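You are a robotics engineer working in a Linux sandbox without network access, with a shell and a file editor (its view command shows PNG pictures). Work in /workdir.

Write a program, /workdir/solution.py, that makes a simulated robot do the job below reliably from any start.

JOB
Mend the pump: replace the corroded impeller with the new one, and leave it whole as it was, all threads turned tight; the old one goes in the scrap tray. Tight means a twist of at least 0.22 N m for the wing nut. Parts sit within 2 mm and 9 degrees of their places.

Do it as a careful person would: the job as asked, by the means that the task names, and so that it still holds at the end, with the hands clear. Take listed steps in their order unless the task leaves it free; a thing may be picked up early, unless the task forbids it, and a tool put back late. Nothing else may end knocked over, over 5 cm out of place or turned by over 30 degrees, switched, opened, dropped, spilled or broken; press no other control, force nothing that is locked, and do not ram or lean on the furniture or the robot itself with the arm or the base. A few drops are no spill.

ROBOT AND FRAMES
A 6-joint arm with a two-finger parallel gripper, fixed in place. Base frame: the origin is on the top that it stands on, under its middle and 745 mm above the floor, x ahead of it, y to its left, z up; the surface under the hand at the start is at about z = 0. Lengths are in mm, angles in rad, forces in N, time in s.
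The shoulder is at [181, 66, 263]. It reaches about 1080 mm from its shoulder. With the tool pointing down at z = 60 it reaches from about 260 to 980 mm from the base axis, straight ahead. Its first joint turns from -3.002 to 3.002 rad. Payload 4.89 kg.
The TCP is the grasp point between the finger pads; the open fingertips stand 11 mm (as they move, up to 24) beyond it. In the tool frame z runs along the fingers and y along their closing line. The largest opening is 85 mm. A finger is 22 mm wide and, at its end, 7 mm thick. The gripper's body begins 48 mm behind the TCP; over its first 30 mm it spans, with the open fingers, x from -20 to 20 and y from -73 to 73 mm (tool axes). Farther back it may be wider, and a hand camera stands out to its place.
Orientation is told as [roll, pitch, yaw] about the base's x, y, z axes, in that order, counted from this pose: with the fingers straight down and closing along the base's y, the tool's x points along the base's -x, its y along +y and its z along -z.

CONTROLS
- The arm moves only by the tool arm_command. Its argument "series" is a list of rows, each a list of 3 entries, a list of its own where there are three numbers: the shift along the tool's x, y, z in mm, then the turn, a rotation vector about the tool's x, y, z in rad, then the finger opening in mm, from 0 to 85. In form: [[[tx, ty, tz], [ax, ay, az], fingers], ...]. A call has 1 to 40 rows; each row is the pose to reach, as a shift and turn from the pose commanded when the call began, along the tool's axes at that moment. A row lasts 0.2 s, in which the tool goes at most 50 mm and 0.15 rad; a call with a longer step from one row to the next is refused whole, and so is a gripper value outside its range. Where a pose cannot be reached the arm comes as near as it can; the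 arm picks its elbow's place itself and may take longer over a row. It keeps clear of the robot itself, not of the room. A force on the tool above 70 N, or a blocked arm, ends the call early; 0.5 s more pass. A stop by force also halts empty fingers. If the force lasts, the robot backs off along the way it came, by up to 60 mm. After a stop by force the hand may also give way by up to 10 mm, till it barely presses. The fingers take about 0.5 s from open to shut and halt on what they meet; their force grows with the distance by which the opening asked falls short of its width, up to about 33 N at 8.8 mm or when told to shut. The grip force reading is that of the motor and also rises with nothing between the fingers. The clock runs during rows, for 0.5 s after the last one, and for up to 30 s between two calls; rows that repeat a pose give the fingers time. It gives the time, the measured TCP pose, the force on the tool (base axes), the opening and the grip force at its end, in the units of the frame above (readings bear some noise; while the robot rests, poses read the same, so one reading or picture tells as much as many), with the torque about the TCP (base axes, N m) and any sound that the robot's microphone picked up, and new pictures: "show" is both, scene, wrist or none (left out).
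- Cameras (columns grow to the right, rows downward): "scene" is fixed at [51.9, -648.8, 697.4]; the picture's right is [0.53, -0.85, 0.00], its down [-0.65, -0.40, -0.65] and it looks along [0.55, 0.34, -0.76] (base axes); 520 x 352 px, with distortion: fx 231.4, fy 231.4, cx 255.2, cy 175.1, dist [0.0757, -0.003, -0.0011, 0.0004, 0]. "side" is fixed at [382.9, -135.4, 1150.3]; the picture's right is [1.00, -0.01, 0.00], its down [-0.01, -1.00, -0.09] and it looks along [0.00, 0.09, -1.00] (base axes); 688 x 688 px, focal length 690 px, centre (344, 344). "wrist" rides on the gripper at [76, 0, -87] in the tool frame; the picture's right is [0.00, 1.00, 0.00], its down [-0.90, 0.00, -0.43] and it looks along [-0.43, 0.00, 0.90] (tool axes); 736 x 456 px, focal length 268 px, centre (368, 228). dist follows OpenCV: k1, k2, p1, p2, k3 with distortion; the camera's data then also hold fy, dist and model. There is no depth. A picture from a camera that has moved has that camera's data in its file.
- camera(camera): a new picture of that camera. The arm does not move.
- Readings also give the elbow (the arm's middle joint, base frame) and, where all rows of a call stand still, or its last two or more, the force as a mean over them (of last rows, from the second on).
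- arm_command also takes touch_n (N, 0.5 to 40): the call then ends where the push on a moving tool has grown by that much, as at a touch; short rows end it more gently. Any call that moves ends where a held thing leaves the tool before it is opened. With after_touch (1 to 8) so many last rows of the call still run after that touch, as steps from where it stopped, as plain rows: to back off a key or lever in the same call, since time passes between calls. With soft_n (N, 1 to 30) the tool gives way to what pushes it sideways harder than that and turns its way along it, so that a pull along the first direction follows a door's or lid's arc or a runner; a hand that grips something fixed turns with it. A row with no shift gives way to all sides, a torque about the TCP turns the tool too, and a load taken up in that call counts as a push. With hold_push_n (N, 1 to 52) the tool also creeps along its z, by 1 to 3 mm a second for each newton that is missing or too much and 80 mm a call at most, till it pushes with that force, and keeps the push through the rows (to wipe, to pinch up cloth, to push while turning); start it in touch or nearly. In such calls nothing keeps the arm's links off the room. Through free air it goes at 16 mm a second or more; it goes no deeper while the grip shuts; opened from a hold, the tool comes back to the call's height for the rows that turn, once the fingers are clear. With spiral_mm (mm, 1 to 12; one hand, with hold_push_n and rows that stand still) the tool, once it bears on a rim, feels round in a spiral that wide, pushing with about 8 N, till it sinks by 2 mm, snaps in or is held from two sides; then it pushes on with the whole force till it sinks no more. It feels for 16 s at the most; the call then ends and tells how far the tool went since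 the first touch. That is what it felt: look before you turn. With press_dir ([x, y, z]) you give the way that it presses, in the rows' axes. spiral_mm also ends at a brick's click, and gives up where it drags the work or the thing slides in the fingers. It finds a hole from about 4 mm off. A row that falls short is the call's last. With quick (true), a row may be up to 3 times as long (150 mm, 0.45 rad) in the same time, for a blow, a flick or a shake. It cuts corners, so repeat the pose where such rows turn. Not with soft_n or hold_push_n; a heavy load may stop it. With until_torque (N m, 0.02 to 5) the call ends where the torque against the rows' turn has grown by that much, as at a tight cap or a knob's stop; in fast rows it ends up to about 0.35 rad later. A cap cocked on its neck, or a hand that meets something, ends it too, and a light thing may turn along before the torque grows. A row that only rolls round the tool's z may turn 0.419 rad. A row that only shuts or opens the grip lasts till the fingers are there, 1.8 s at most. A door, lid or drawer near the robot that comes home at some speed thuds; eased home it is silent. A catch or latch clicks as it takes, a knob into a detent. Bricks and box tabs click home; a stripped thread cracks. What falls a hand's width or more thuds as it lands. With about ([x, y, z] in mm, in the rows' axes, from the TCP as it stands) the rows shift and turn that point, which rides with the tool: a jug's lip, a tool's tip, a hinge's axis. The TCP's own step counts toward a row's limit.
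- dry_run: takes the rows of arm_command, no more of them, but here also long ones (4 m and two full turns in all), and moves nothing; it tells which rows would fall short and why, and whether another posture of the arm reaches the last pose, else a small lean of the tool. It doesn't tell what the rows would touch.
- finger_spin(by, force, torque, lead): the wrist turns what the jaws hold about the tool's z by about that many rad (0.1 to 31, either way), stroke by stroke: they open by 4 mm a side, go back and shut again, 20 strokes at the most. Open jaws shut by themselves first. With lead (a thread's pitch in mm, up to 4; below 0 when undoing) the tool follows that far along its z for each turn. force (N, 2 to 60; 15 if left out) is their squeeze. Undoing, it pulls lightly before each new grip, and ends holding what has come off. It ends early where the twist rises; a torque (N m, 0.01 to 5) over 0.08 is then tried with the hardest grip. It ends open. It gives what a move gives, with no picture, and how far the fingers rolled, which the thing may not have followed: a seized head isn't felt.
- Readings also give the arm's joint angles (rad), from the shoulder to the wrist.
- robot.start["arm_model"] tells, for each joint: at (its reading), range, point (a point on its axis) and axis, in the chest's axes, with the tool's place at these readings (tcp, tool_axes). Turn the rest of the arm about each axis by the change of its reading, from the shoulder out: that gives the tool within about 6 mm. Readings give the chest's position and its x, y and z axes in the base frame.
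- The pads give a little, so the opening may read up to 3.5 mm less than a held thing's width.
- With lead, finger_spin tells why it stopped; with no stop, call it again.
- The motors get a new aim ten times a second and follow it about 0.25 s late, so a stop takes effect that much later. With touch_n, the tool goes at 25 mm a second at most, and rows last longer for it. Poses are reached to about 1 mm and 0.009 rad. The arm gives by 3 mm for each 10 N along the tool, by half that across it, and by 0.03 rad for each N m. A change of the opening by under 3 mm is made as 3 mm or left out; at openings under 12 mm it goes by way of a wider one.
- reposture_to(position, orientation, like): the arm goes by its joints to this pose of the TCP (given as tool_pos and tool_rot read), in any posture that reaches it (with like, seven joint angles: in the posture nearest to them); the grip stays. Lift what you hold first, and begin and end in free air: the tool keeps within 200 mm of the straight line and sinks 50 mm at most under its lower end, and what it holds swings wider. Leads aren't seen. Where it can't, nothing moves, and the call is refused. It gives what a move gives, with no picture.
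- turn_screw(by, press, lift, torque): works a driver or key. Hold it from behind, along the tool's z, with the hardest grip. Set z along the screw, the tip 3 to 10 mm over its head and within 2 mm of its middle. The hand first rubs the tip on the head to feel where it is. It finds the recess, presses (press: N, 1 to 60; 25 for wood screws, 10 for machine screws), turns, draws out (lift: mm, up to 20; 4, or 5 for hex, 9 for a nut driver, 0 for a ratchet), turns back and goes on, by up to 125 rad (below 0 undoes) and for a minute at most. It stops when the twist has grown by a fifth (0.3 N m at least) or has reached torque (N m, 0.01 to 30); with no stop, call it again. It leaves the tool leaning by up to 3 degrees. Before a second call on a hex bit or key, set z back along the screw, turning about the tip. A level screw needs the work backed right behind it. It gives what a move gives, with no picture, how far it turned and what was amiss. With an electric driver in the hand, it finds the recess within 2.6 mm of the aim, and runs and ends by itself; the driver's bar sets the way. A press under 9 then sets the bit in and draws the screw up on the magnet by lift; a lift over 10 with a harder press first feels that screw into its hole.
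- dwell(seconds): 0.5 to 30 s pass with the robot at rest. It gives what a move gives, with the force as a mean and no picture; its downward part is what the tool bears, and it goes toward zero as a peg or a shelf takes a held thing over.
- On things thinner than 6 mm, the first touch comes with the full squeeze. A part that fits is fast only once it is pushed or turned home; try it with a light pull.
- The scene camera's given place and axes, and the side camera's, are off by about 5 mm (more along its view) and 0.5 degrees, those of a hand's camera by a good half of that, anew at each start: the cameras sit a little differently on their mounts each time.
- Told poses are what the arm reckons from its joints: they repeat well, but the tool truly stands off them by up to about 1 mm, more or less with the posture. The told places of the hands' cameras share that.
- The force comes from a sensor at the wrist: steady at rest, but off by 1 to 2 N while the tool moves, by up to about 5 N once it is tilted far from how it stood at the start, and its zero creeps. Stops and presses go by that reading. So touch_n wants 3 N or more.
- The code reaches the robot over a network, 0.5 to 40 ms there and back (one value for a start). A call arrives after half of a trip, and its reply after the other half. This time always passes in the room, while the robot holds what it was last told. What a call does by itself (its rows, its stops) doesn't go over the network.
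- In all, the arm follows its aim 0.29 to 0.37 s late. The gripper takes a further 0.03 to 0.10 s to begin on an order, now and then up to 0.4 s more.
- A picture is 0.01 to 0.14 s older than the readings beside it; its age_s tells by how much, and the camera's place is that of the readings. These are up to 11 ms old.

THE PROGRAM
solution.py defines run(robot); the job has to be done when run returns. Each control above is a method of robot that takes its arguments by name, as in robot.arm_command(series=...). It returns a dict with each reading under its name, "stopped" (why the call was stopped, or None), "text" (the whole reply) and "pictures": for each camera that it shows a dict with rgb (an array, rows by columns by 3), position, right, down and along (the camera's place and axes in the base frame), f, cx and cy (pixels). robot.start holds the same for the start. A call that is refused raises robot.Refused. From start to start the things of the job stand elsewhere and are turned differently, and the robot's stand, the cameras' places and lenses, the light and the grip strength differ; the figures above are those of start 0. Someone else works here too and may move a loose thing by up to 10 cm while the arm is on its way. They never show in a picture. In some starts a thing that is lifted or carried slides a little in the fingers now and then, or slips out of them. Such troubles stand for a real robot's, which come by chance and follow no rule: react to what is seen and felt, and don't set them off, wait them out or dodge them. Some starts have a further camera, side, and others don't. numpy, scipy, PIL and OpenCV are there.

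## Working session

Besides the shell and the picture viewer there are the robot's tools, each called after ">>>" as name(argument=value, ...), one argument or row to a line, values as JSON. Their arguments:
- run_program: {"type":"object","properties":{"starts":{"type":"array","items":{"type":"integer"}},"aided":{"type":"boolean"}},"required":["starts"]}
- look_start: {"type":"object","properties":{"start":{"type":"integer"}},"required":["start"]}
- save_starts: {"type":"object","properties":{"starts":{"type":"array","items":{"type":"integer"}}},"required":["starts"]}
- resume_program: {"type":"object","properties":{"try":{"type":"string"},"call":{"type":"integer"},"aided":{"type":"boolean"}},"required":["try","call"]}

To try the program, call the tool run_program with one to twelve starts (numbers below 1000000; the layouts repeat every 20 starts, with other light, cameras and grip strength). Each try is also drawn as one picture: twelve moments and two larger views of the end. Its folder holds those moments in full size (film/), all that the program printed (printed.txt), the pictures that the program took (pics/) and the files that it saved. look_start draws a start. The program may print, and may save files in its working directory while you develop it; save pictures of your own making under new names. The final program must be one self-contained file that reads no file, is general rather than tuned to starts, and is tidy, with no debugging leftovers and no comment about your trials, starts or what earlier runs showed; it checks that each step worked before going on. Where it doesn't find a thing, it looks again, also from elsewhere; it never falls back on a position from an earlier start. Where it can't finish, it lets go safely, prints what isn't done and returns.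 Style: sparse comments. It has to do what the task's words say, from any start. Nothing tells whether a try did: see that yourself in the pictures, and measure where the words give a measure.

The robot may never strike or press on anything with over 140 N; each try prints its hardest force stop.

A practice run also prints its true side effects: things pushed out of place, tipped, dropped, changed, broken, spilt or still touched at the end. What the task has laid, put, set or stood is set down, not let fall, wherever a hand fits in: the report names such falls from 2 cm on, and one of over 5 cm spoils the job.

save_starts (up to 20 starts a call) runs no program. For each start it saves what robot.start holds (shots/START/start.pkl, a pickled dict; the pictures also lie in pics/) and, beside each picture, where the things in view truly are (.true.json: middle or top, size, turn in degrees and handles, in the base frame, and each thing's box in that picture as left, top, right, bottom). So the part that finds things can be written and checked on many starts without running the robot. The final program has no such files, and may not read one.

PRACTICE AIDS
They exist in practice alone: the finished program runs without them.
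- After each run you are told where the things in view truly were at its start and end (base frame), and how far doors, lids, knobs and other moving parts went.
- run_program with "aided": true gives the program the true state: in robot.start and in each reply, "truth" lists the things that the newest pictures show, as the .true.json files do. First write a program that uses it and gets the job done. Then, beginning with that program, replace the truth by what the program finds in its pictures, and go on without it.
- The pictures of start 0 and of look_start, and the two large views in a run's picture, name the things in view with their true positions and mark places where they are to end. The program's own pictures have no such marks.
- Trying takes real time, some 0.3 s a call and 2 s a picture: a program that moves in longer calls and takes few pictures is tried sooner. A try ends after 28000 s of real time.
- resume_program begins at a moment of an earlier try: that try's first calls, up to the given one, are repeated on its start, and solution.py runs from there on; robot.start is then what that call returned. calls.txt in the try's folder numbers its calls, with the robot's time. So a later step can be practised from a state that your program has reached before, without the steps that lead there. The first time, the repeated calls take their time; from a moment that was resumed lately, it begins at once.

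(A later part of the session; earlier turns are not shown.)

```bash
cd /workdir; cat dev/plan.py
```

```text
PUMP = [(0, 0, 90, 75, 0, 16), (0, 0, 65, 32, 0, 46), (0, 0, 0, 0, 53, 152), (0, -48, 24, 12, 0, 130)]
FLANGE_FOOT = 135
FLANGE = [(0, 0, 71, 0, 11, 15), (68, 0, 0, 0, 3, 36), (-68, 0, 0, 0, 3, 36), (0, 0, 0, 0, 6, 40)]
BOLTS = np.array([(u, v, 20) for u in (-76, 76) for v in (-61, 61)], float)
PUMP += [(u, v, 0, 0, 7, 23) for u, v, _ in BOLTS]
COVER_SEAT, IMPELLER_SEAT, NUT_SEAT, STUD = 150.0, 152.0, 160.0, 68.0


class Bench:
    """What stands on the table, and how high."""

    CELL, TALL = 4, 275
    LINK = np.vstack([circle(70, 0, 6), circle(64, -42, 12), circle(44, -68, 9), circle(20, -81, 5), -85 * UP])

    def __init__(self, pump, things, arm):
        self.pump, self.things, self.arm = pump, things, arm
        self.wall = math.inf
        self.points = lattice(pump.pos, 700, self.CELL)
        self.table = np.ones(self.points.shape[:2], bool)
        self.bare = self.clutter = self.barred = ~self.table
        self.leeway = np.full(self.table.shape, math.inf)

    def chart(self, views):
        """Adds the bare table that the views show. What is neither that nor known counts as tall clutter."""
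        wood = np.max([view.read(view.wood, self.points) for view in views], 0) > 0.4
        labels, _ = ndimage.label(ndimage.binary_opening(ndimage.binary_closing(wood, iterations=2), iterations=2))
        wood = labels == np.bincount(labels[labels > 0], minlength=2).argmax()
        if self.wall == math.inf:
            flat = self.pump.local(self.points)[..., :2]
            low, high = flat[wood].min(0), flat[wood].max(0)
            self.table, self.wall = ((flat >= low) & (flat <= high)).all(-1), high[1]
        self.bare = self.bare | self.table & (wood | (self.top(self.points, 22) > 0))
        off_base = np.linalg.norm(self.points, axis=-1) > 250
        unknown = self.table & ~self.bare & off_base
        solid = ndimage.binary_opening(ndimage.binary_closing(unknown, iterations=8), iterations=6)
        specks = ndimage.binary_opening(unknown) & (ndimage.distance_transform_edt(~solid) * self.CELL < 100)
        self.clutter = solid | (ndimage.gaussian_filter(1.0 * specks, 4) > 0.1)
        self.leeway = ndimage.distance_transform_edt(~self.clutter) * self.CELL

    def lookup(self, chart, points):
        index = np.round((points[..., :2] - self.points[0, 0, :2]) / self.CELL).astype(int).clip(0, len(chart) - 1)
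        return chart[index[..., 0], index[..., 1]]

    def top(self, points, margin=0.0, skip=None):
        """The height of whatever is known to stand within margin of each point, unless it hangs well above it."""
        top = np.zeros(points.shape[:-1])
        bodies = [(self.pump, PUMP), (Place(self.pump([0, 0, FLANGE_FOOT]), self.pump.axes), FLANGE)]
        bodies += [t.body for t in self.things if t is not skip and not t.lost]
        for place, solids in bodies:
            flat = ((points - place.pos) @ rz(place.yaw))[..., :2]
            near = (np.abs(flat).max(-1) < 95 + margin) & (points[..., 2] > place.pos[2] - 30 - margin)
            flat, highest = flat[near], top[near]
            for x, y, half_x, half_y, radius, height in solids:
                out = np.abs(flat - [x, y]) - [half_x, half_y]
                beyond = np.linalg.norm(out.clip(0), axis=-1) + np.minimum(out.max(-1), 0)
                highest = np.maximum(highest, (beyond <= radius + margin) * (place.pos[2] + height))
            top[near] = highest
        return top

    def shape(self, pose, load=None):
        points = hand_points(round(pose.grip if load is None else load.grip))
        if load is not None:
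            points = np.vstack([points, load.in_hand(load.points)])
        return np.vstack([pose.pos + points @ pose.axes.T, self.links(pose)])

    def links(self, pose):
        return (self.arm.links(pose)[:-4, None] + self.LINK).reshape(-1, 3)

    def fouls(self, pose):
        """Whether the arm behind the hand would touch anything."""
        links = self.links(pose)
        return self.rise(links, 0) > 8 or self.walled(links) > 0

    def walled(self, points):
        """How far the points get into the wall. It is taken to stand at the table's edge behind the pump."""
        return max(0.0, self.pump.local(points)[:, 1].max() - self.wall + 30)

    def rise(self, points, margin, skip=None):
        """How far the points would have to go up to be clear; below 0 if they are."""
        return float((self.top(points, margin, skip) - points[:, 2]).max())

    def crowding(self, points, margin=0.0):
        return float(((self.lookup(self.leeway, points) <= margin) & (points[:, 2] < self.TALL)).mean())

    def bother(self, points, pose, skip):
        """A cost for how near the upper part of the hand and the arm come to anything."""
        upper = points[points[:, 2] > pose.pos[2]]
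        return (sum(0.3 * (self.rise(upper, margin, skip) > 0) for margin in (6, 10, 18, 30))
                + 30 * self.crowding(points) + sum(1.5 * bool(self.crowding(points, margin)) for margin in (0, 30)))

    def lifted(self, line, load):
        """The way along the line, raised over everything."""
        poses = line[:1]
        for a, b in zip(line, line[1:]):
            change = abs(b.yaw - a.yaw) + 2 * np.linalg.norm(b.lean - a.lean)
            n = math.ceil(max(np.linalg.norm(a.pos - b.pos) / 40, change / 0.45))
            poses += [a.toward(b, (i + 1) / n) for i in range(n)]
        floor = 55 if apart(line[0].pos, line[-1].pos) > 40 else 0
        heights, wall = [], self.walled(self.shape(line[0], load))
        for pose in poses:
            points = self.shape(pose, load)
            if self.walled(points) > wall:
                return None
            rise = max(self.rise(points, 14, load), floor - points[:, 2].min())
            if floor and self.crowding(points):
                rise = max(rise, self.TALL - points[:, 2].min())
            heights.append(pose.pos[2] + max(0, rise + 8))
        heights = ndimage.maximum_filter1d(heights, 3, mode="nearest")
        heights = np.minimum(np.maximum.accumulate(heights), np.maximum.accumulate(heights[::-1])[::-1])
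        way = [pose.but(pos=at(pose.pos, z), grip=line[-1].grip) for pose, z in zip(poses, heights)]
        way[0] = way[0].but(grip=line[0].grip)
        return way + line[-1:]

    def spots(self, thing, near):
        """Free places on the table, the best first: with room all round, and well away from edges and clutter."""
        free = self.bare & ~self.barred & (self.top(self.points, 0, thing) == 0)
        room, safety = (ndimage.distance_transform_edt(m) * self.CELL for m in (free, self.table & ~self.clutter))
        reach, from_pump, way = (np.linalg.norm((self.points - p)[..., :2], axis=-1) for p in (0, self.pump.pos, near))
        score = (200 + room.clip(0, 110 + 0.4 * thing.radius) + 0.8 * safety.clip(0, 220)
                 + 0.8 * from_pump.clip(0, 240) - 0.25 * way)
        allowed = (room > thing.radius + 12) & (from_pump > 190) & (reach > 400) & (reach < 830)
        return [point for _, point in peaks(score * allowed, self.points, 0, 45, 12)]

    def bar(self, point):
        self.barred = self.barred | (np.linalg.norm((self.points - point)[..., :2], axis=-1) < 30)

    def plausible(self, thing, place):
        if isinstance(thing, Cover) and place.pos[2] > 100 and place.tilt > 1.2:
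            return False
        alike = [t for t in self.things if type(t) is Nut is type(thing) and t is not thing and not t.lost]
        return -6 < place([0, 0, thing.middle])[2] < 240 and all(apart(t.centre, place.pos) > 12 for t in alike)

    def layers(self, skip):
        """Two charts of heights: below all that overhangs, and on top of it."""
        return [self.top(self.points + z * UP, 0, skip) for z in (0, 300)]

    def in_sight(self, eye, points, layers):
        """Whether the eye sees each point past all that stands in the charts."""
        free = np.ones(points.shape[:-1], bool)
        for height in np.arange(points[..., 2].min(), min(eye[2], 210), 4):
            along = ((height - points[..., 2:]) / (eye[2] - points[..., 2:])).clip(0, 1)
            passing = points + along * (eye - points)
            free &= self.lookup(layers[int(height > FLANGE_FOOT)], passing) < passing[..., 2]
        return free

    def unhidden(self, view, z, skip):
        """For each pixel, whether it sees down to the height z."""
        eye = view.origin
        return view.coarse(lambda rays: self.in_sight(
            eye, eye + rays / np.minimum(rays[..., 2:], -0.05) * (z - eye[2]), self.layers(skip)))

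    def viewpoints(self, point, thing):
        """Clear poses that show the point from close by, each with its camera's place; the best first."""
        poses = []
        offsets = (0, 0), (50, 70), (50, -70), (76, 0), (-80, 0), (30, 140), (30, -140)
        for yaw, offset in itertools.product(self.arm.yaws(point, 0, PI / 6), offsets):
            pose = Pose(point + rz(yaw) @ [*offset, 58 + thing.radius], yaw, 85)
            hand = self.shape(pose)
            pose = pose.raised(max(0, self.rise(hand, 14) + 12, self.TALL * bool(self.crowding(hand))))
            for _ in range(3):
                pose = pose.raised(50 * self.arm.awkward(pose))
            eye = pose.pos + pose.axes @ EYE
            sight = np.linspace(point, eye, 30)[3:]
            hidden = self.rise(sight, 6, thing) > 4 or cdist(sight, self.arm.body(pose)).min() < 75
            if not hidden and self.crowding(sight) < 0.3 and not self.arm.awkward(pose):
                cost = np.linalg.norm(eye - point) + 70 * (apart(eye, point) < 30) + 300 * self.crowding(sight)
                poses.append((cost + 10 * abs(yaw - self.arm.neutral(point)), pose, eye))
        return [(pose, eye) for _, pose, eye in sorted(poses, key=lambda p: p[0])]

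    def candidates(self, thing, views):
        """Points where the views may show the thing, the likeliest first."""
        layers, scores = self.layers(thing), []
        points = np.array([self.points + (tops + max(thing.middle, 6))[..., None] * UP for tops in layers])
        for layer in points:
            shown = np.array([view.read(view.clear, layer) * self.in_sight(view.origin, layer, layers) for view in views])
            score = (shown * [thing.signs(view, layer) for view in views]).sum(0) / np.maximum(shown.sum(0), 1.5)
            scores.append(ndimage.gaussian_filter(score, 0.6))
        ground = ndimage.binary_erosion(ndimage.binary_fill_holes(self.bare), iterations=3)
        score = np.array(scores) * self.table * np.where(ground, 1, 0.3 * (np.linalg.norm(self.points, axis=-1) > 240))
        if isinstance(thing, Cover):
            ring = max(find_ring(views, self.pump([0, 0, z]), 70)[0] for z in range(196, 240, 6))
            score *= (points[..., 2] < 130) | (ring > 0.1)
        if isinstance(thing, Nut):
            others = [t.place.pos for t in self.things if isinstance(t, Nut) and t is not thing and not t.lost]
            for point, radius in [(bolt, 11) for bolt in self.pump(BOLTS)] + [(p, 24) for p in others]:
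                score *= np.linalg.norm((points - point) * [1, 1, 0.2], axis=-1) > radius
        return [point for _, point in peaks(score, points, max(0.12, 0.6 * score.max()), 2 * thing.radius, 3)]


def leaning(yaw, angle):
    """The lean about the closing line that lowers the camera's side by angle."""
    return -angle * heading(yaw + PI / 2)


LEANS = (-1.22, 0.61)


def swing(before, after):
    """How far a thing has been turned about the vertical."""
    return Place(np.zeros(3), after.axes @ before.axes.T).yaw


class Grasp:
    """A pose that grips a thing; it is kept relative to the thing, so that it can follow it."""

    def __init__(self, thing, pose, handle=None, lean=0.0, low=False):
        self.thing, self.start, self.first = thing, thing.place, pose
        self.handle, self.lean, self.low = handle, lean, low
        self.width = handle.width if handle else thing.width
        self.kind = handle.kind if handle else "plain"

    @property
    def pose(self):
        thing, first = self.thing, self.first
        twist = 0.0 if isinstance(thing, Impeller) else swing(self.start, thing.place)
        twist = wrap(twist, PI) if self.start.tilt < 0.1 else twist
        shift = rz(twist) @ (first.pos - self.start([0, 0, thing.middle]))
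        return first.but(pos=thing.centre + shift, yaw=first.yaw + twist, lean=rz(twist) @ first.lean)


def bite(thing, pose, width):
    """The thing's points that come between the pads, in the tool frame."""
    points = (thing.place(thing.points) - pose.pos) @ pose.axes
    return points[(np.abs(points[:, 0]) < 10.5) & (points[:, 2] < fingertip(width) - 0.5)]


def headroom(thing, bench, pose, width, margin):
    """How far the hand would have to go up to be clear, both open and shut."""
    return 0.7 + max(bench.rise(bench.shape(pose), margin, thing),
                     bench.rise(bench.shape(pose.but(grip=width)), margin / 3, thing))


def proper_grasps(thing, bench):
    """(cost, grasp) for the plain grasps and those by a handle."""
    place, arm = thing.place, bench.arm
    if place.tilt < 0.1:
        for yaw in arm.yaws(place.pos, *thing.plain_yaws(place)):
            pose = Pose(place([0, 0, thing.hold]), yaw, thing.opening)
            if headroom(thing, bench, pose, thing.width, 3) <= 0:
                yield 0.2 * (abs(wrap(yaw - place.yaw, PI / 2)) > 0.1), Grasp(thing, pose)
    axis = place.axes[:, 2]
    for handle in thing.handles():
        pinch, opening = place(handle.pinch), handle.width + (20 if handle.width > 35 else 13)
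        yaws = [yaw for first in handle.yaws for yaw in arm.yaws(pinch, first, PI)]
        for yaw, lean in itertools.product(yaws, np.arange(-12, 10, 1 if place.tilt > 0.1 else 3) * 0.087):
            askew = wrap(math.atan2(-axis @ heading(yaw), axis[2]) - lean)
            if not handle.askew[0] <= abs(askew) <= handle.askew[1]:
                continue
            pose = Pose(pinch, yaw, opening, leaning(yaw, lean) + handle.cant)
            pose = pose.backed(fingertip(handle.width) - handle.depth)
            rise = headroom(thing, bench, pose, handle.width, 3)
            pose = pose.raised(max(rise, 0))
            cost = 3 + handle.cost + abs(axis @ pose.axes[:, 1]) + 0.3 * max(rise, 0)
            if handle.kind == "firm":
                left, held = abs(askew + np.clip(-askew, *LEANS)), bite(thing, pose, handle.width)
                if len(held) == 0 or np.ptp(held[:, 1]) < handle.width - 2.5:
                    continue
                cost += 0.6 * abs(askew) + abs(lean) + 1.5 * left + 3 * (left > thing.righting)
            else:
                cost += 3 * abs(lean) + 4
            if rise <= handle.depth + 3:
                yield cost, Grasp(thing, pose, handle, lean, rise > -1)


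def rough_grasp(thing, bench, aim, shift):
    """(cost, pose, width, rise) for the deepest clear grip in the attitude of aim, or None."""
    points = (thing.place(thing.points) - aim.pos) @ aim.axes
    for depth in (15, 12.5, 10, 8, 6):
        tip = points[:, 2].min() + depth
        near = points[points[:, 2] < tip + 1]
        x = (near[:, 0].min() + near[:, 0].max()) / 2 + shift
        across = near[np.abs(near[:, 0] - x) < 13, 1]
        if len(across) == 0:
            return None
        width, y = np.ptp(across), (across.min() + across.max()) / 2
        pose = aim.but(pos=aim.pos + aim.axes @ [x, y, tip - fingertip(width)], grip=max(12, width + 8))
        rise, held = headroom(thing, bench, pose, width, 1.5), bite(thing, pose, width)
        if rise > 30 or len(held) == 0:
            return None
        if rise <= 0:
            left, right = (held[np.abs(held[:, 1] - side) < 1] for side in (held[:, 1].min(), held[:, 1].max()))
            skew = cdist(left[:, ::2], right[:, ::2]).min() / (width + 4)
            shallow = fingertip(width) - max(left[:, 2].min(), right[:, 2].min()) < 2.5
            return 12 - 0.2 * depth + 3 * skew + 2 * shallow + 0.15 * abs(shift), pose, width, rise


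def rough_grasps(thing, bench):
    """(cost, grasp) for grips from any side, which only serve to carry the thing to a freer place."""
    yaws, leans = bench.arm.yaws(thing.centre, 0, PI / 10), np.arange(-4, 4) * 0.27
    for yaw, lean, cant in itertools.product(yaws, leans, (0, -0.22, 0.22, -0.45, 0.45)):
        aim = Pose(thing.centre, yaw, 0, leaning(yaw, lean) + cant * heading(yaw))
        if bench.rise(bench.shape(aim.backed(35)), 0, thing) < 10:
            fits = (rough_grasp(thing, bench, aim, shift) for shift in (0, -6, 6))
            for cost, pose, width, rise in itertools.islice(filter(None, fits), 1):
                handle = Handle([yaw], None, None, width, None, "rough")
                yield cost + abs(lean) + 2 * abs(cant), Grasp(thing, pose, handle, lean, rise > -1.5)


def grasps(thing, bench):
    """Clear grasps, the best first."""
    def ranked(offers):
        for cost, grasp in offers:
            pose = grasp.first
            shut = bench.shape(pose.but(grip=grasp.width))
            cost += 0.15 * abs(pose.yaw - bench.arm.neutral(pose.pos)) + bench.bother(shut, pose, thing)
            cost += sum(2.5 for other in thing.failed if np.linalg.norm(other.first.axes - pose.axes) < 0.4)
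            if not bench.walled(shut):
                yield cost + 20 * bench.arm.awkward(pose), grasp

    found = sorted(ranked(proper_grasps(thing, bench)), key=lambda f: f[0])
    good = [grasp for cost, grasp in found[:12] if cost < 11]
    yield from good
    found = found[len(good):] + list(ranked(rough_grasps(thing, bench) if thing.light else []))
    yield from [grasp for _, grasp in sorted(found, key=lambda f: f[0])[:24]]


def drags(thing, bench):
    """Ways to draw a thing along under the shut fingertips, the best first, as (pose on it, pose at the end)."""
    body, found = thing.place(thing.points), []
    crest = body[body[:, 2] > body[:, 2].max() - 3]
    crest = crest[cdist(crest, crest).sum(1).argmin()]
    for angle in np.arange(16) * PI / 8:
        way = np.array([10, 20, 32, 45])[:, None] * heading(angle)
        snag = np.mean([(bench.top(body + step, 1, thing) > body[:, 2] + 2).mean() for step in way])
        room = sum(bench.rise(body + way[-1], margin, thing) < 3 for margin in (8, 16, 30))
        for yaw, lean in itertools.product(bench.arm.yaws(crest, 0, PI / 6), np.arange(-3, 3) * 0.27):
            pose = Pose(crest + 11 * abs(math.sin(lean)) * UP, yaw, 0, leaning(yaw, lean)).backed(fingertip(0))
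            end = pose.but(pos=pose.pos + way[-1])
            if snag < 0.15 and all(bench.rise(bench.shape(p), 2, thing) < 0 for p in (pose, pose.toward(end, 0.5), end)):
                cost = 40 * snag - room + abs(lean) + 0.15 * abs(yaw - bench.arm.neutral(crest))
                found.append((cost + 20 * bench.arm.awkward(pose) + 30 * bench.crowding(bench.shape(end)), pose, end))
    return [way[1:] for way in sorted(found, key=lambda f: f[0])]


def rolling(thing, pose):
    """From a pose with the held thing at a tilt: the poses that swing it upright about its lowest point
    while it pivots between the pads, and the place in which it ends."""
    place = thing.in_hand.carried(pose)
    body = place(thing.points)
    toe, hinge = body[body[:, 2].argmin()], pose.axes[:, 1]
    angle = math.atan2(np.cross(place.axes[:, 2], UP) @ hinge, place.axes[2, 2])
    end = Place(toe + turn(angle * hinge) @ (place.pos - toe), turn(angle * hinge) @ place.axes)
    if abs(angle) < 0.6 or abs(angle) > thing.righting and thing.grasp.kind != "loose":
        return [], place
    lever = place(thing.grasp.handle.pinch) - toe
    return [pose.but(pos=pose.pos + turn(a * hinge) @ lever - lever) for a in np.linspace(0, angle, 25)[1:]], end


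def setdowns(thing, foot, bench, upright):
    """Clear ways to set the held thing down on foot, the best first, as (pose of the touch, poses that roll it
    on from there, its place at the end). It is stood upright if asked and possible, else laid as it was."""
    held, grasp, arm, found = thing.in_hand, thing.grasp, bench.arm, []
    askew = math.atan2(held.axes[0, 2], -held.axes[2, 2])
    loose = grasp.kind == "loose"
    leans = [(grasp.lean, 9.0, loose)]
    if grasp.kind == "rough":
        leans += [(share * grasp.lean, 13 - 3 * share, False) for share in (0.6, 0)]
    if upright and grasp.kind == "firm":
        for lean in np.arange(-15, 10) * 0.087:
            left = abs(askew + lean)
            if (left < thing.righting or left < abs(askew + grasp.lean) - 0.6) and abs(lean) < abs(askew) + 0.05:
                leans.append((lean, abs(lean) + 2 * left + 2 * (left > thing.righting), True))
    for (lean, cost, righted), yaw in itertools.product(leans, arm.yaws(foot, arm.neutral(foot), PI / 8)):
        pose = Pose(foot, yaw, 0, leaning(yaw, lean))
        end = rolling(thing, pose)[1] if righted else held.carried(pose)
        low = held.carried(pose)(thing.points)[:, 2].min()
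        pose = pose.but(pos=2 * foot - at(end([0, 0, thing.middle]), low))
        roll, end = rolling(thing, pose) if righted else ([], held.carried(pose))

        def rise(p):
            return bench.rise(bench.shape(p.but(grip=thing.grip + 14)), 5, thing)
        hand, short = bench.shape(pose, thing), max(rise(pose), 0)
        if short > 5 or bench.walled(hand):
            continue
        roll = list(itertools.takewhile(lambda p: rise(p) < -1, roll))
        cost += 0.3 * abs(wrap(yaw - arm.neutral(foot))) + 0.3 * short + 1.3 * bench.bother(hand, pose, thing)
        plain, period = thing.plain_yaws(end)
        cost += 1.5 * max(0, abs(wrap(plain - arm.neutral(foot), period)) - 2)
        if roll:
            last = bench.shape(roll[-1], None)
            cost += 0.05 * roll[-1].pos[2] + bench.bother(last, roll[-1], thing) + 100 * bool(bench.walled(last))
        found.append((cost + 20 * arm.awkward(pose), pose, roll, end))
    return [way[1:] for way in sorted(found, key=lambda f: f[0])]
```

```bash
cd /workdir; sed -n 1,330p dev/job.py
```

```text
class Stud:
    """A stud, and the stroke of the wrist that the arm can make over it."""

    def __init__(self, foot, arm):
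        self.foot, self.lean = foot, np.zeros(3)
        self.low, self.high = arm.neutral(foot) - PI / 2, arm.neutral(foot) + PI / 2
        self.least = self.low - 1.2

    @property
    def opening(self):
        """A stroke of under half a turn leaves the wings askew to the next grip, which then turns them on."""
        return 17 + 22 * math.sin(PI - self.high + self.low)

    def pose(self, yaw, z, grip):
        return Pose(at(self.foot, z - 20), yaw, grip, self.lean).backed(20)

    def give_way(self, force):
        """A side force after a stroke shows that the wrist turned beside the stud."""
        self.foot = self.foot + 0.06 * at(force, 0).clip(-8, 8)

    def bears(self, nut):
        return nut.place.tilt < 0.1 and apart(nut.place.pos, self.foot) < 4 and nut.place.pos[2] > NUT_SEAT - 4

    def regrip(self, pose, yaw, z):
        way = [pose.but(grip=17), self.pose(pose.yaw, z + 16, 17), self.pose(yaw, z + 16, 17),
               self.pose(yaw, z + 16, self.opening), self.pose(yaw, z, self.opening), self.pose(yaw, z, 0)]
        return [p for p in way for _ in range(2)] + way[-1:]


class Job:
    TIGHT = 0.36

    def __init__(self, robot):
        self.robot, self.arm = robot, Arm(robot)
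        self.tint, self.mount = wood_tint(robot.start["pictures"]["wrist"]), np.zeros(6)
        self.nuts = [Nut("first wing nut"), Nut("second wing nut")]
        self.cover, self.tray = Cover("cover"), Tray("scrap tray")
        self.old, self.new = Impeller("corroded impeller", "green"), Impeller("new impeller", "brass")
        self.things = self.nuts + [self.cover, self.tray, self.old, self.new]
        self.bench = Bench(Place([0, 0, -1000], np.eye(3)), self.things, self.arm)
        self.held, self.studs, self.idle = None, [], 0.0

    # Moving and looking

    def move(self, *poses, **options):
        done = self.arm.move(*poses, **options)
        thing = self.held
        if thing and (self.arm.width < 2 or "left the tool" in (self.arm.last["stopped"] or "")):
            self.held = None
            self.robot.dwell(seconds=2)
            thing.place = Place(thing.in_hand.carried(self.arm.now).pos, np.eye(3))
            raise Missed(f"the {thing.name} slipped out")
        return done

    def plan(self, goal, *then):
        self.arm.trim()
        if any(self.bench.fouls(pose) for pose in (goal, *then)):
            return None
        for line in self.arm.lines(goal):
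            way = self.bench.lifted(line, self.held)
            if way and self.arm.reaches(*way, *then):
                return way
        return None

    def follow(self, way, show=None):
        """Where the end lies near clutter, the hand feels its way down."""
        over, end = [way[0], *way[:-1], way[-2]], way[-1:] * 2
        if self.bench.crowding(self.bench.shape(way[-1], self.held), 50):
            done = self.move(*over, step=35) and self.move(*end, step=5, touch_n=8, show=show)
        else:
            done = self.move(*over, *end, step=35, show=show)
        if not done:
            self.move(self.arm.cmd.raised(30))
            raise Missed("the way was blocked")

    def go(self, goal, show=None):
        way = self.plan(goal)
        if way is not None:
            self.follow(way, show)
        return way is not None

    def view(self):
        if "wrist" not in (self.arm.last.get("pictures") or {}):
            self.move(self.arm.cmd, show="wrist")
        hand = self.arm.now.but(grip=self.arm.width)
        return View(self.arm.last["pictures"]["wrist"], self.tint, self.mount, hand, self.arm.body(hand))

    def look(self, point, z, yaw, back=40):
        pose = Pose(at(point, z) + back * heading(yaw), yaw, 0 if self.held else 85)
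        return [self.view()] if self.go(pose, "wrist") else []

    def look_round(self, point, z):
        middle = self.arm.neutral(point)
        turns = sorted((-1.9, 0, 1.9), reverse=self.arm.cmd.yaw > middle)
        return [view for d in turns for view in self.look(point, z, middle + d)]

    def look_closely(self, point, thing, looks):
        """Views from sides that lie well apart; others for each look that has gone before."""
        views, eyes = [], []
        options = self.bench.viewpoints(point, thing)[:50]
        options = options[4 * looks:] + options[:4 * looks]
        for gap, wanted in ((95, 3), (50, 2)):
            for pose, eye in options:
                if len(views) < wanted and all(apart(eye, other) > gap for other in eyes) and self.go(pose, "wrist"):
                    views.append(self.view())
                    eyes.append(eye)
        return views

    # Finding things

    def pump_guesses(self):
        start = self.robot.start
        yield from find_pump([View(p, wood_tint(p), hand=self.arm.cmd if name == "wrist" else None)
                              for name, p in start["pictures"].items()])
        for angle in (-1.2, -0.7, -0.2):
            point = 440 * heading(angle)
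            yield from find_pump(self.look(point, 450, self.arm.neutral(point)))[:1]

    def survey(self):
        for guess in self.pump_guesses():
            views = self.look(guess, 400, self.arm.neutral(guess))
            if views:
                self.tint = wood_tint(views[0].picture, guess)
                score, top = find_ring([self.view()], at(guess, COVER_SEAT + 52), 90)
                if score > 0.2:
                    break
        else:
            raise Trouble("the pump wasn't found")
        wide, near = self.look_round(top, 400), []
        middle = self.arm.neutral(top)
        sign = 1 if self.arm.cmd.yaw > middle else -1
        for d, z, back in ((1.6, 260, 76), (0.8, 300, 6), (0, 240, 66), (-0.8, 300, 76), (-1.6, 260, 16)):
            near += self.look(top, z, middle + sign * d, back)
        if len(wide) < 2 or len(near) < 3:
            raise Missed("the pump can't be seen from enough sides")
        self.mount, top, share = calibrate(wide + near, top)
        for view in wide + near:
            view.mount = self.mount
        cover = self.cover.rough(near + wide, Place(at(top, COVER_SEAT), np.eye(3)))
        if share < 0.5 or cover is None:
            raise Missed("the cover wasn't made out")
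        nuts = [nut.refit(near, Place(cover([u, 0, NUT_SEAT - COVER_SEAT]), np.eye(3)))
                for nut, u in zip(self.nuts, (STUD, -STUD))]
        if None in nuts or abs(apart(nuts[0].pos, nuts[1].pos) - 2 * STUD) > 4:
            raise Missed("the wing nuts weren't made out")

        pump = Place(at(top, 0), rz(bearing(nuts[0].pos - nuts[1].pos)))
        self.bench = Bench(pump, self.things, self.arm)
        self.cover.seen(Place(pump([0, 0, COVER_SEAT]), pump.axes))
        self.old.seen(Place(pump([0, 0, IMPELLER_SEAT]), pump.axes))
        for nut, place in zip(self.nuts, nuts):
            nut.seen(place)
        self.studs = [Stud(place.pos, self.arm) for place in nuts]
        for thing in (self.tray, self.new):
            for point in self.bench.candidates(thing, wide):
                view = max(wide, key=lambda v: thing.signs(v, point[None])[0])
                place = thing.refit([view], Place(at(point, 0), np.eye(3))) if point[2] < 40 else None
                if place is not None:
                    thing.seen(place)
                    break
        self.bench.chart(wide)
        for stud in self.studs:
            self.find_stroke(stud)

    def search(self, thing):
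        """Looks where the thing was last, then all round the pump."""
        pump, tried, thing.lost = self.bench.pump.pos, [], True
        last = pump if thing.place is None else thing.place.pos
        for centre in [last, last, pump] + [pump + 240 * heading(a) for a in np.arange(6) * PI / 3]:
            views = self.look_round(centre, 330) if self.bench.lookup(self.bench.table, centre) else []
            if not views:
                continue
            self.bench.chart(views)
            for point in self.bench.candidates(thing, views):
                looks = sum(apart(point, other) < 15 for other in tried)
                if looks < 3:
                    tried.append(point)
                    close = self.look_closely(point, thing, looks + len(thing.failed))
                    place = thing.examine(close, point, self.bench, 0.04 * looks) if len(close) > 1 else None
                    if place is not None and self.bench.plausible(thing, place):
                        return thing.seen(place)
        raise Trouble(f"the {thing.name} wasn't found")

    def still_there(self, thing, slack, trusted=False):
        """Takes the thing's place from the newest picture; False if it has moved by more than slack,
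        or if it isn't made out and its place isn't trusted."""
        before, place = thing.place, thing.refit([self.view()], thing.place)
        if place is None:
            thing.lost = not trusted
            return trusted
        thing.seen(place)
        moved = apart(place([0, 0, thing.middle]), before([0, 0, thing.middle]))
        turned = 0 if isinstance(thing, Impeller) else abs(wrap(swing(before, place), PI))
        return moved < slack and turned < slack / 20

    # Taking and setting down

    def take(self, thing):
        """Grips the thing where it lies."""
        just_found = thing.lost
        if just_found:
            self.search(thing)
        for grasp in grasps(thing, self.bench):
            way = self.plan(grasp.pose.backed(65), grasp.pose)
            if way is not None:
                break
        else:
            if thing.light and thing.place.pos[2] < 60:
                self.drag(thing)
            thing.lost = True
            raise Missed(f"the {thing.name} lay out of the fingers' reach")
        self.follow(way, "wrist")
        there, self.idle = self.still_there(thing, 12, just_found), self.arm.force[2]
        for back, slack in ((25, 3), (0, 2)):
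            if there:
                pose = grasp.pose.backed(back).raised(4 * grasp.low)
                there = self.move(pose.backed(15), pose, pose, step=5, touch_n=5, show="wrist")
                there = (grasp.kind != "plain" or self.still_there(thing, slack, just_found)) and there
        if there:
            self.close_on(thing, grasp)
        if self.held is None:
            if there or self.arm.halted:
                thing.failed.append(grasp)
                thing.lost = thing.lost or just_found or len(thing.failed) > 1
            self.arm.grip(grasp.pose.grip)
            self.move(self.arm.cmd.backed(40))
            raise Missed(f"the {thing.name} wasn't where it had been seen")

    def drag(self, thing):
        """Draws the thing out of a corner."""
        for pose, end in drags(thing, self.bench)[:12]:
            way = self.plan(pose.backed(65), pose, end)
            if way is not None:
                self.follow(way)
                if self.move(pose.raised(6), step=5, touch_n=5) and not self.move(pose.raised(-5), step=1, touch_n=3):
                    self.move(end.raised(self.arm.now.pos[2] - pose.pos[2] - 3), step=2, touch_n=15)
                self.move(self.arm.cmd.raised(5).backed(50), step=8)
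                return

    def close_on(self, thing, grasp):
        pose = grasp.pose
        if grasp.low:
            if not self.move(pose.raised(3), pose.raised(-6), step=1, touch_n=3):
                growth = (fingertip(grasp.width) - fingertip(pose.grip)) * -pose.axes[2, 2]
                pose = pose.but(pos=at(pose.pos, self.arm.now.pos[2] + growth + 0.7))
        self.arm.settle(pose)
        width = self.arm.grip(0)
        if abs(width - grasp.width) > (2.5 if grasp.kind == "plain" else 5):
            if not (thing.light and 2.5 < width < pose.grip - 3):
                return
            grasp.kind = "rough"
        self.hold(thing, grasp)

    def hold(self, thing, grasp):
        """Notes how the thing sits in the hand: the pads centre it and set it square to their closing line."""
        place = thing.place.within(self.arm.now)
        if grasp.kind != "rough":
            axis = place.axes[:, 2]
            square_on = turn(np.cross(axis, axis * [1, 0, 1]) / np.linalg.norm(axis * [1, 0, 1]))
            centre = place([0, 0, thing.middle]) * [1, 0, 1]
            place = Place(centre - thing.middle * square_on @ axis, square_on @ place.axes)
        thing.in_hand, thing.grasp, thing.grip = place, grasp, self.arm.width
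        thing.lost, thing.failed, self.held = True, [], thing

    def lift(self):
        thing, here = self.held, self.arm.cmd
        if thing.grasp.kind == "rough":
            free = self.move(here.raised(5), here.raised(5).backed(20), step=4, touch_n=12)
            self.move(*[self.arm.cmd] * 3)
            if not free or self.idle - self.arm.force[2] > thing.weight + 0.7:
                self.move(here.raised(1), step=4)
                self.release()
                self.move(here.backed(50), step=10)
                thing.failed.append(thing.grasp)
                raise Missed(f"the fingers hold something other than the {thing.name}")
        if thing.grasp.kind != "loose":
            here = self.arm.cmd.raised(25 if here.pos[2] > 150 else 8)
            self.move(here, here.backed(50 * np.linalg.norm(here.lean)), step=6)
            return
        # It swings down under the pads as they rise. Leaning away from its neck drags it nearer to the plumb.
        grasp, place = thing.grasp, thing.in_hand.carried(here)
        lever = place([0, 0, grasp.handle.pinch[2]]) - place(grasp.handle.pinch)
        hanging = Rotation.align_vectors([-UP, here.but(lean=(0, 0, 0)).axes[:, 1]], [lever, here.axes[:, 1]])[0]
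        axes = hanging.as_matrix() @ place.axes
        grasp.lean = math.copysign(0.33, axes[:, 2] @ heading(here.yaw))
        top = here.but(pos=here.pos + at(lever, 125), lean=(0, 0, 0))
        leant = top.but(lean=leaning(top.yaw, grasp.lean))
        self.move(here.but(pos=here.pos + at(0.15 * lever, 55)), top, top, leant, leant, step=5)
        pinch = thing.in_hand.carried(self.arm.cmd)(grasp.handle.pinch)
        thing.in_hand = Place(pinch - axes @ grasp.handle.pinch, axes).within(self.arm.cmd)

    def release(self):
        thing, self.held = self.held, None
        self.arm.grip(min(85, thing.grip + 18))

    def roll_down(self, pose, roll):
        """Swings the held thing down about its toe. While the hand passes over the toe, it has to press it hard."""
        thing = self.held
        if thing.grasp.kind == "loose":
            steep = [p for p in roll if p.pos[2] > 0.8 * pose.pos[2]]
            sunk = self.arm.now.pos[2] - pose.pos[2]
            self.move(*[p.raised(sunk) for p in steep], step=6, hold_push_n=12)
            pose, roll = steep[-1], roll[len(steep):]
        fading = np.linspace(self.arm.now.pos[2] - pose.pos[2], 0, len(roll))
        self.move(*[p.raised(dz) for p, dz in zip(roll, fading)], step=4, touch_n=20)
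        if self.arm.now.pos[2] > roll[-1].pos[2] + 25:
            self.move(self.arm.cmd.but(pos=at(self.arm.cmd.pos, pose.pos[2] + 50)), step=8)
            raise Missed(f"the {thing.name} wouldn't lie down")

    def set_down(self, foot, upright=True):
        """Sets the held thing down on foot; False if no pose there can be reached."""
        thing = self.held
        for pose, roll, end in setdowns(thing, foot, self.bench, upright)[:8]:
            clear = [pose, *roll][-1].backed(35)
            way = self.plan(pose.raised(20), pose, *roll[-1:], clear, clear.raised(90))
            if way is not None:
                break
        else:
            return False
        self.follow(way)
        self.move(pose.raised(-16), step=2, touch_n=3)
        if self.arm.now.pos[2] > pose.pos[2] + (16 if roll else 10):
            self.move(pose.raised(45))
            self.bench.bar(foot)
            raise Missed(f"something is in the way of the {thing.name}")
        if roll:
            self.roll_down(pose, roll)
        self.release()
```

```bash
cd /workdir; sed -n 331,620p dev/job.py; cat dev/loop.py dev/sab.py build.sh
```

```text
        thing.seen(Place(at(end([0, 0, thing.middle]), foot[2]), rz(end.yaw)) if end.tilt < 0.6 else end)
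        self.move(self.arm.cmd.backed(35), self.arm.cmd.backed(35), step=8)
        return True

    def park(self):
        thing = self.held
        if not any(self.set_down(spot) for spot in self.bench.spots(thing, self.arm.cmd.pos)):
            raise Trouble(f"there is no room for the {thing.name}")

    def fetch(self, thing):
        """Ends with the thing lifted in the plain grasp."""
        for _ in range(4):
            if self.held:
                self.park()
            self.take(thing)
            self.lift()
            if thing.grasp.kind == "plain":
                return
        raise Missed(f"the {thing.name} couldn't be stood up")

    # The threads

    def find_stroke(self, stud):
        """Close to its own shoulder the arm may have to lean a little and make do with shorter strokes."""
        z = stud.foot[2] + Nut.hold
        ends = [stud.pose(stud.low, z, 17), stud.pose(stud.high, z, 17), stud.pose(stud.high, z + 24, 17)]
        if self.plan(stud.pose(stud.low, z + 24, 17), *ends):
            if not self.plan(ends[0].raised(24), ends[0], stud.pose(stud.least, z, 0)):
                stud.least = stud.low
            return
        middle, pump = self.arm.neutral(stud.foot), self.bench.pump.pos
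        self.go(Pose(at(2 * pump - stud.foot, 280), middle, 17))
        yaws = middle + np.linspace(-self.arm.ROLL, self.arm.ROLL, 27)
        for lean in (0, 0.03, 0.06, 0.09):
            stud.lean = lean * heading(bearing(stud.foot - self.arm.pivot) + PI / 2)
            clear = [self.arm.reaches(self.arm.cmd.but(yaw=y), stud.pose(y, z + 30, 34), stud.pose(y, z, 34))
                     for y in yaws]
            runs, count = ndimage.label(clear)
            run = max((yaws[runs == i + 1] for i in range(count)), key=len, default=yaws[:1])
            if run[-1] - run[0] > 2.2:
                stud.low, stud.high = run[0], min(run[-1], run[0] + PI)
                stud.least = stud.low
                return
        raise Trouble("the arm can't turn a wing nut there")

    def over_nut(self, nut, stud):
        """Hovers over a nut on its stud and takes its place from there; gives the yaw for gripping it."""
        for _ in range(2):
            yaw = stud.low + (nut.place.yaw - stud.low) % PI
            yaw = yaw if yaw < stud.high else stud.low
            if not self.go(stud.pose(yaw, nut.place.pos[2] + 62, stud.opening), "wrist"):
                raise Trouble(f"the {nut.name} is out of reach")
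            if self.still_there(nut, 1.5):
                return yaw
        raise Missed(f"the {nut.name} isn't on its stud")

    def caught(self, pose):
        """A light pull from the pose tells whether the thread holds the nut."""
        self.move(*[pose.raised(4.5)] * 3)
        return self.arm.force[2] < self.idle - 5

    def unscrew(self, nut, stud):
        yaw = self.over_nut(nut, stud)
        stud.foot = at(nut.place.pos, NUT_SEAT)
        z, self.idle = nut.place.pos[2] + nut.hold, self.arm.force[2]
        self.arm.settle(stud.pose(yaw, z + 20, stud.opening))
        way = [stud.pose(yaw, z, 0)] * 3
        if self.move(stud.pose(yaw, z, stud.opening), step=5, touch_n=6):
            for _ in range(26):
                z += (stud.high - yaw) / (2 * PI)
                self.arm.move(*way, stud.pose(stud.high, z, 0), *[stud.pose(stud.high, z + 2.5, 0)] * 3)
                if not 2 < self.arm.width < 8:
                    break
                stud.give_way(self.arm.force)
                if self.arm.force[2] > self.idle - 2.5 and not self.caught(stud.pose(stud.high, z, 0)):
                    nut.place = Place(self.arm.now.backed(-nut.hold).pos, rz(self.arm.now.yaw))
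                    return self.hold(nut, Grasp(nut, self.arm.cmd))
                way, yaw = stud.regrip(self.arm.cmd, stud.low, z), stud.high - PI
        self.arm.grip(20)
        self.move(self.arm.cmd.raised(30))
        nut.lost = True
        raise Missed(f"the {nut.name} didn't come off")

    def take_off(self, nut, stud):
        if self.held is None:
            if nut.lost:
                self.search(nut)
            if stud.bears(nut):
                self.unscrew(nut, stud)
            else:
                self.take(nut)
            self.lift()
        self.park()

    def start_thread(self, nut, stud):
        self.fetch(nut)
        offset = nut.in_hand.pos * [1, 0, 0]

        def holding(yaw, z):
            pose = stud.pose(yaw, z, 0)
            return pose.but(pos=pose.pos - pose.axes @ offset)

        tip = stud.foot[2] + 11 + nut.hold
        if not self.go(holding(stud.high, tip + 12)):
            raise Trouble("the stud is out of reach")
        for spiral in (4, 6):
            self.arm.settle(holding(stud.high, tip + 7))
            self.idle = self.arm.force[2]
            self.move(self.arm.cmd, self.arm.cmd, hold_push_n=8, spiral_mm=spiral)
            now = self.arm.now
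            if "two sides" in (self.arm.last["stopped"] or "") and tip - 8 < now.pos[2] < tip + 3:
                offset = offset if apart(now.pos, holding(stud.high, tip).pos) < 1 else (
                    (stud.pose(stud.high, now.pos[2], 0).pos - now.pos) @ now.axes * [1, 1, 0])
                z = now.pos[2] - 0.7
                self.move(holding(stud.high, z), holding(stud.low, z - 0.5))
                if self.caught(holding(stud.low, z)):
                    self.held = None
                    nut.seen(Place(stud.foot + 5.2 * UP, rz(stud.low)))
                    return
            self.move(self.arm.cmd.but(pos=at(self.arm.cmd.pos, tip + 12)), step=6)
        raise Missed(f"the {nut.name} didn't catch its thread")

    def tighten(self, nut, stud):
        z, snug = nut.place.pos[2] + nut.hold, False
        seat = stud.foot[2] + nut.hold
        for _ in range(22):
            self.arm.move(*stud.regrip(self.arm.cmd, stud.high, z))
            if self.arm.width < 2:
                raise Trouble(f"the {nut.name} has left its stud")
            z = max(z - 0.5, seat)
            snug = snug or self.arm.last["torque"][2] > 0.15 or not self.arm.move(
                self.arm.cmd, stud.pose(stud.low, z, 0), until_torque=0.15)
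            while snug and self.arm.cmd.yaw > stud.least + 0.01:
                pose = stud.pose(max(stud.least, self.arm.cmd.yaw - 0.07), z, 0)
                self.arm.move(pose, pose)
                if self.arm.last["torque"][2] > self.TIGHT:
                    self.arm.grip(20)
                    self.move(*[stud.pose(self.arm.cmd.yaw, seat + 26, 20)] * 2, show="wrist")
                    nut.seen(Place(stud.foot, rz(self.arm.cmd.yaw)))
                    if not self.still_there(nut, 2.5):
                        raise Trouble(f"the {nut.name} is tight but not down on the cover")
                    return
        raise Trouble(f"the {nut.name} didn't get tight")

    # The parts

    def lift_cover(self):
        if self.held is None:
            on_pump = not self.cover.lost and self.cover.place.pos[2] > 100
            self.take(self.cover)
            if on_pump and self.cover.twist is None:
                self.cover.twist = PI * round(wrap(self.arm.cmd.yaw - self.cover.place.yaw) / PI)
            self.lift()
        self.park()

    def scrap(self):
        old, tray = self.old, self.tray
        if self.held is None:
            if tray.lost:
                self.search(tray)
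            self.take(old)
            self.lift()
        for _ in range(4):
            yaw = self.arm.neutral(tray.place.pos)
            if self.look(tray.place.pos, 130, yaw, 60) and self.still_there(tray, 6) or tray.lost:
                break
        if tray.lost:
            self.park()
            raise Missed("the scrap tray has gone")
        if not self.set_down(tray.place([0, 0, 4]), upright=False):
            raise Trouble("the scrap tray is out of reach")
        self.move(*[self.arm.cmd.raised(40)] * 2, show="wrist")
        if not (self.still_there(tray, 100) and self.still_there(old, 30) and self.scrapped()):
            raise Missed("the corroded impeller isn't in the tray")

    def scrapped(self):
        return bool((np.abs(self.tray.place.local(self.old.place.pos)[:2]) < [26, 36]).all())

    def gauge(self, thing):
        """Takes the held thing's place in the hand from the newest picture."""
        now = self.arm.now
        freedom = np.array(thing.play)
        guess = thing.in_hand

        def project(x, view, points):
            return view.project(guess.nudged(x).carried(now)(points))
        change, share = fit_outline([self.view()], thing.edges, project, freedom, (10, 5, 3, 2))
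        if share < thing.least:
            raise Missed(f"the {thing.name} has shifted in the fingers")
        thing.in_hand = guess.nudged(change)

    def fit(self, thing, z, symmetry, push):
        """Puts the thing on its seat at height z on the pump."""
        self.fetch(thing)
        seat = Place(self.bench.pump([0, 0, z]), self.bench.pump.axes)

        def seated(yaw):
            yaw += wrap(seat.yaw - thing.in_hand.carried(Pose(seat.pos, yaw, 0)).yaw, symmetry)
            return Pose(seat.pos - attitude(yaw, np.zeros(3)) @ thing.in_hand.pos, yaw, 0)

        middle = self.arm.neutral(seat.pos)
        for yaw in sorted(self.arm.yaws(seat.pos, seated(middle).yaw, symmetry), key=lambda y: abs(y - middle)):
            way = self.plan(seated(yaw).raised(32), seated(yaw))
            if way is not None:
                break
        else:
            raise Trouble(f"the {thing.name} can't be brought to its seat")
        self.follow(way, "wrist")
        for _ in range(3):
            self.gauge(thing)
            pose = seated(yaw)
            self.arm.settle(pose.raised(28))
            self.move(pose.raised(-6), step=2, touch_n=push)
            if 12 < self.arm.now.pos[2] - pose.pos[2] < 26:
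                self.move(self.arm.cmd, self.arm.cmd, hold_push_n=10, spiral_mm=3)
            if 1.5 < self.arm.now.pos[2] - pose.pos[2] < 12:
                self.move(self.arm.cmd.but(pos=at(self.arm.cmd.pos, pose.pos[2] - 6)), step=1, touch_n=15)
            if self.arm.now.pos[2] - pose.pos[2] < 4:
                break
            self.move(pose.but(pos=at(self.arm.now.pos, pose.pos[2] + 32)), *[pose.raised(32)] * 2, step=6,
                      show="wrist")
        else:
            raise Missed(f"the {thing.name} didn't go home")
        self.release()
        thing.seen(seat)
        self.move(*[self.arm.cmd.raised(36)] * 2, step=10, show="wrist")
        if not self.still_there(thing, 2):
            thing.lost = True
            raise Missed(f"the {thing.name} doesn't sit right")

    # The whole

    def persist(self, step, *args):
        for _ in range(8):
            try:
                return step(*args)
            except Missed as miss:
                print("Trying again:", miss)
                reason = miss
        raise Trouble(reason)

    def screw_on(self, nut, stud):
        self.persist(self.start_thread, nut, stud)
        self.tighten(nut, stud)

    def steps(self):
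        yield "finding the pump", lambda: self.persist(self.survey)
        for i, nut in enumerate(self.nuts):
            yield f"taking off the {nut.name}", lambda i=i: self.persist(self.take_off, self.nuts[i], self.studs[i])
        yield "lifting off the cover", lambda: self.persist(self.lift_cover)
        yield "scrapping the corroded impeller", lambda: self.persist(self.scrap)
        yield "fitting the new impeller", lambda: self.persist(self.fit, self.new, IMPELLER_SEAT, PI / 2, 4)
        yield "fitting the cover", lambda: self.persist(self.fit, self.cover, COVER_SEAT, 2 * PI, 6)
        for i, nut in list(enumerate(self.nuts))[::-1]:
            yield f"screwing on the {nut.name}", lambda i=i: self.screw_on(self.nuts[i], self.studs[i])

    def withdraw(self):
        try:
            if self.held:
                self.park()
        except (Missed, Trouble):
            if self.held:
                self.arm.move(self.arm.cmd.but(pos=at(self.arm.cmd.pos, 20)), step=3, touch_n=3)
        self.held = None
        self.arm.grip(min(85, self.arm.width + 18))
        self.arm.move(self.arm.cmd.backed(30), step=5, touch_n=10)
        here = self.arm.cmd
        self.arm.move(*self.plan(here.but(pos=at(here.pos, 330), lean=(0, 0, 0))) or [here.raised(60)], touch_n=15)


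def run(robot):
    job = Job(robot)
    steps = list(job.steps())
    for i, (_, step) in enumerate(steps):
        try:
            step()
        except (Trouble, Missed, robot.Refused) as trouble:
            print(f"Stopped: {trouble}. Not done: {', '.join(name for name, _ in steps[i:])}.")
            break
    else:
        print("The pump is mended.")
    job.withdraw()


# ---- dev harness: drops one kind of thing again and again (not part of the final program)
import random
_rng=random.Random()
def _drop(s,way):
    t=s.held; rows=s.arm.rows(way,35); k=_rng.randrange(0,len(rows))
    if HIGH and _rng.random()<HIGH:
        ks=[i for i,p in enumerate(rows) if p.pos[2]>200 and apart(p.pos,s.bench.pump.pos)>40]
        k=_rng.choice(ks) if ks else k
    op=t.grip+(30 if _rng.random()<.5 else 12)
    part=rows[:k]+[p.but(grip=op) for p in rows[k:k+3]]
    L('SABOTAGE',t.name,'at',part[-1].pos.round(),k,len(rows))
    s.arm.move(*part,step=50); s.arm.grip(op); s.arm.move(s.arm.cmd.raised(50)); s.arm.grip(0)
    try: s.move(s.arm.cmd)
    except Missed: pass
def _aimed(s,t):
    b=s.bench
    for _ in range(200):
        c=_rng.choice([b.pump.pos]*3+[x.place.pos for x in (s.tray,s.new) if not x.lost and x is not t])
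        p=at(c+_rng.uniform(20,150 if c is b.pump.pos else 90)*heading(_rng.uniform(0,7)),0); y=s.arm.neutral(p)+_rng.uniform(-2,2)
        pose=Pose(at(p,t.hold+25),y,0,leaning(y,_rng.uniform(-.8,.6)))
        pose=pose.raised(max(0,b.rise(b.shape(pose,t),14,t)+22)); way=s.plan(pose)
        if way: break
    else: return False
    s.follow(way); op=t.grip+25; L('SABOTAGE',t.name,'at',pose.pos.round(),0,0)
    s.arm.grip(op); s.arm.move(s.arm.cmd.raised(50)); s.arm.grip(0)
    try: s.move(s.arm.cmd)
    except Missed: pass
    return True
def _loop(robot):
    s=Job(robot); s.persist(s.survey)
    kind=_rng.choice(KINDS); L('PRINT kind',kind)
    if kind in('cover','old'):
        for n,st in zip(s.nuts,s.studs): s.persist(s.take_off,n,st)
        s.persist(s.lift_cover); t=s.cover if kind=='cover' else s.old
        seat=s.bench.pump([0,0,236 if kind=='cover' else 220])
    elif kind=='nut':
        i=_rng.randrange(2); t=s.nuts[i]; s.persist(s.take_off,t,s.studs[i]); seat=at(s.studs[i].foot,222)
    else:
        t=s.new; seat=s.bench.pump([0,0,270])
    s.persist(s.fetch,t); n=0
    while s.arm.last['time_s']<UNTIL:
        home=s.arm.cmd; spot=_rng.choice(s.bench.spots(t,seat)[:4])
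        y=s.arm.neutral(seat)
        if kind=='cover': y+=wrap(s.bench.pump.yaw-t.in_hand.carried(Pose(seat,y,0)).yaw)
        else: y+=_rng.uniform(-1,1)
        try:
            if not s.go(Pose(seat,y,0)): L('no way to seat')
            way=s.plan(Pose(at(spot,t.hold+20),s.arm.neutral(spot)+_rng.uniform(-1,1),0))
            if way is None: continue
            if _rng.random()<AIM:
                if not _aimed(s,t): continue
                way=None
            elif _rng.random()<.4:
                s.follow(way); way=s.plan(Pose(seat,y,0))
                if way is None: continue
            if way: _drop(s,way)
        except Missed as m: L('PRINT real',m)
        t0=s.arm.last['time_s']; n+=1
        def again():
            if kind=='nut' and s.held is None:
                s.search(t) if t.lost else 0
                if s.studs[i].bears(t): L('PRINT back on stud'); s.unscrew(t,s.studs[i]); s.lift(); return
                t.lost=True if False else t.lost
            s.fetch(t)
        try: s.persist(s.fetch,t)
        except (Trouble,Missed) as e: L('PRINT FAIL',n,e); print('FAIL',kind,n,e); break
        L('PRINT RECOVERED',n,'in %.0f'%(s.arm.last['time_s']-t0))
    print('END',kind,n)
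    s.withdraw()
_run=_loop


# ---- dev harness: lets go of things mid-carry (not part of the final program)
import random
_rng=random.Random(); _cnt=collections.Counter(); _step=[None]
SAB=dict(p=0.55,most=2)
_ps=Job.persist
def _persist(s,step,*a):
    _step[0]=(step.__name__,getattr(a[0],'name','') if a else ''); return _ps(s,step,*a)
Job.persist=_persist
_fw=Job.follow
def _follow(s,way,show=None):
    t=s.held
    if t is not None and not t.grasp.handle and _cnt[_step[0]]<SAB['most'] and _rng.random()<SAB['p']:
        _cnt[_step[0]]+=1
        rows=s.arm.rows(way,35); k=_rng.randrange(0,len(rows))
        op=t.grip+(30 if _rng.random()<.5 else 12)
        part=rows[:k]+[p.but(grip=op) for p in rows[k:k+3]]
        L('SABOTAGE',t.name,_step[0],'at',part[-1].pos.round(),k,len(rows))
        s.arm.move(*part,step=50); s.arm.grip(op); s.arm.move(s.arm.cmd.raised(50)); s.arm.grip(0)
        s.move(s.arm.cmd)
        return
    return _fw(s,way,show)
Job.follow=_follow
#!/bin/sh
cd /workdir/dev && cat arm.py see.py parts.py plan.py job.py "$@" > ../solution.py && python3 -c "import ast;ast.parse(open('/workdir/solution.py').read())" && wc -l ../solution.py
```

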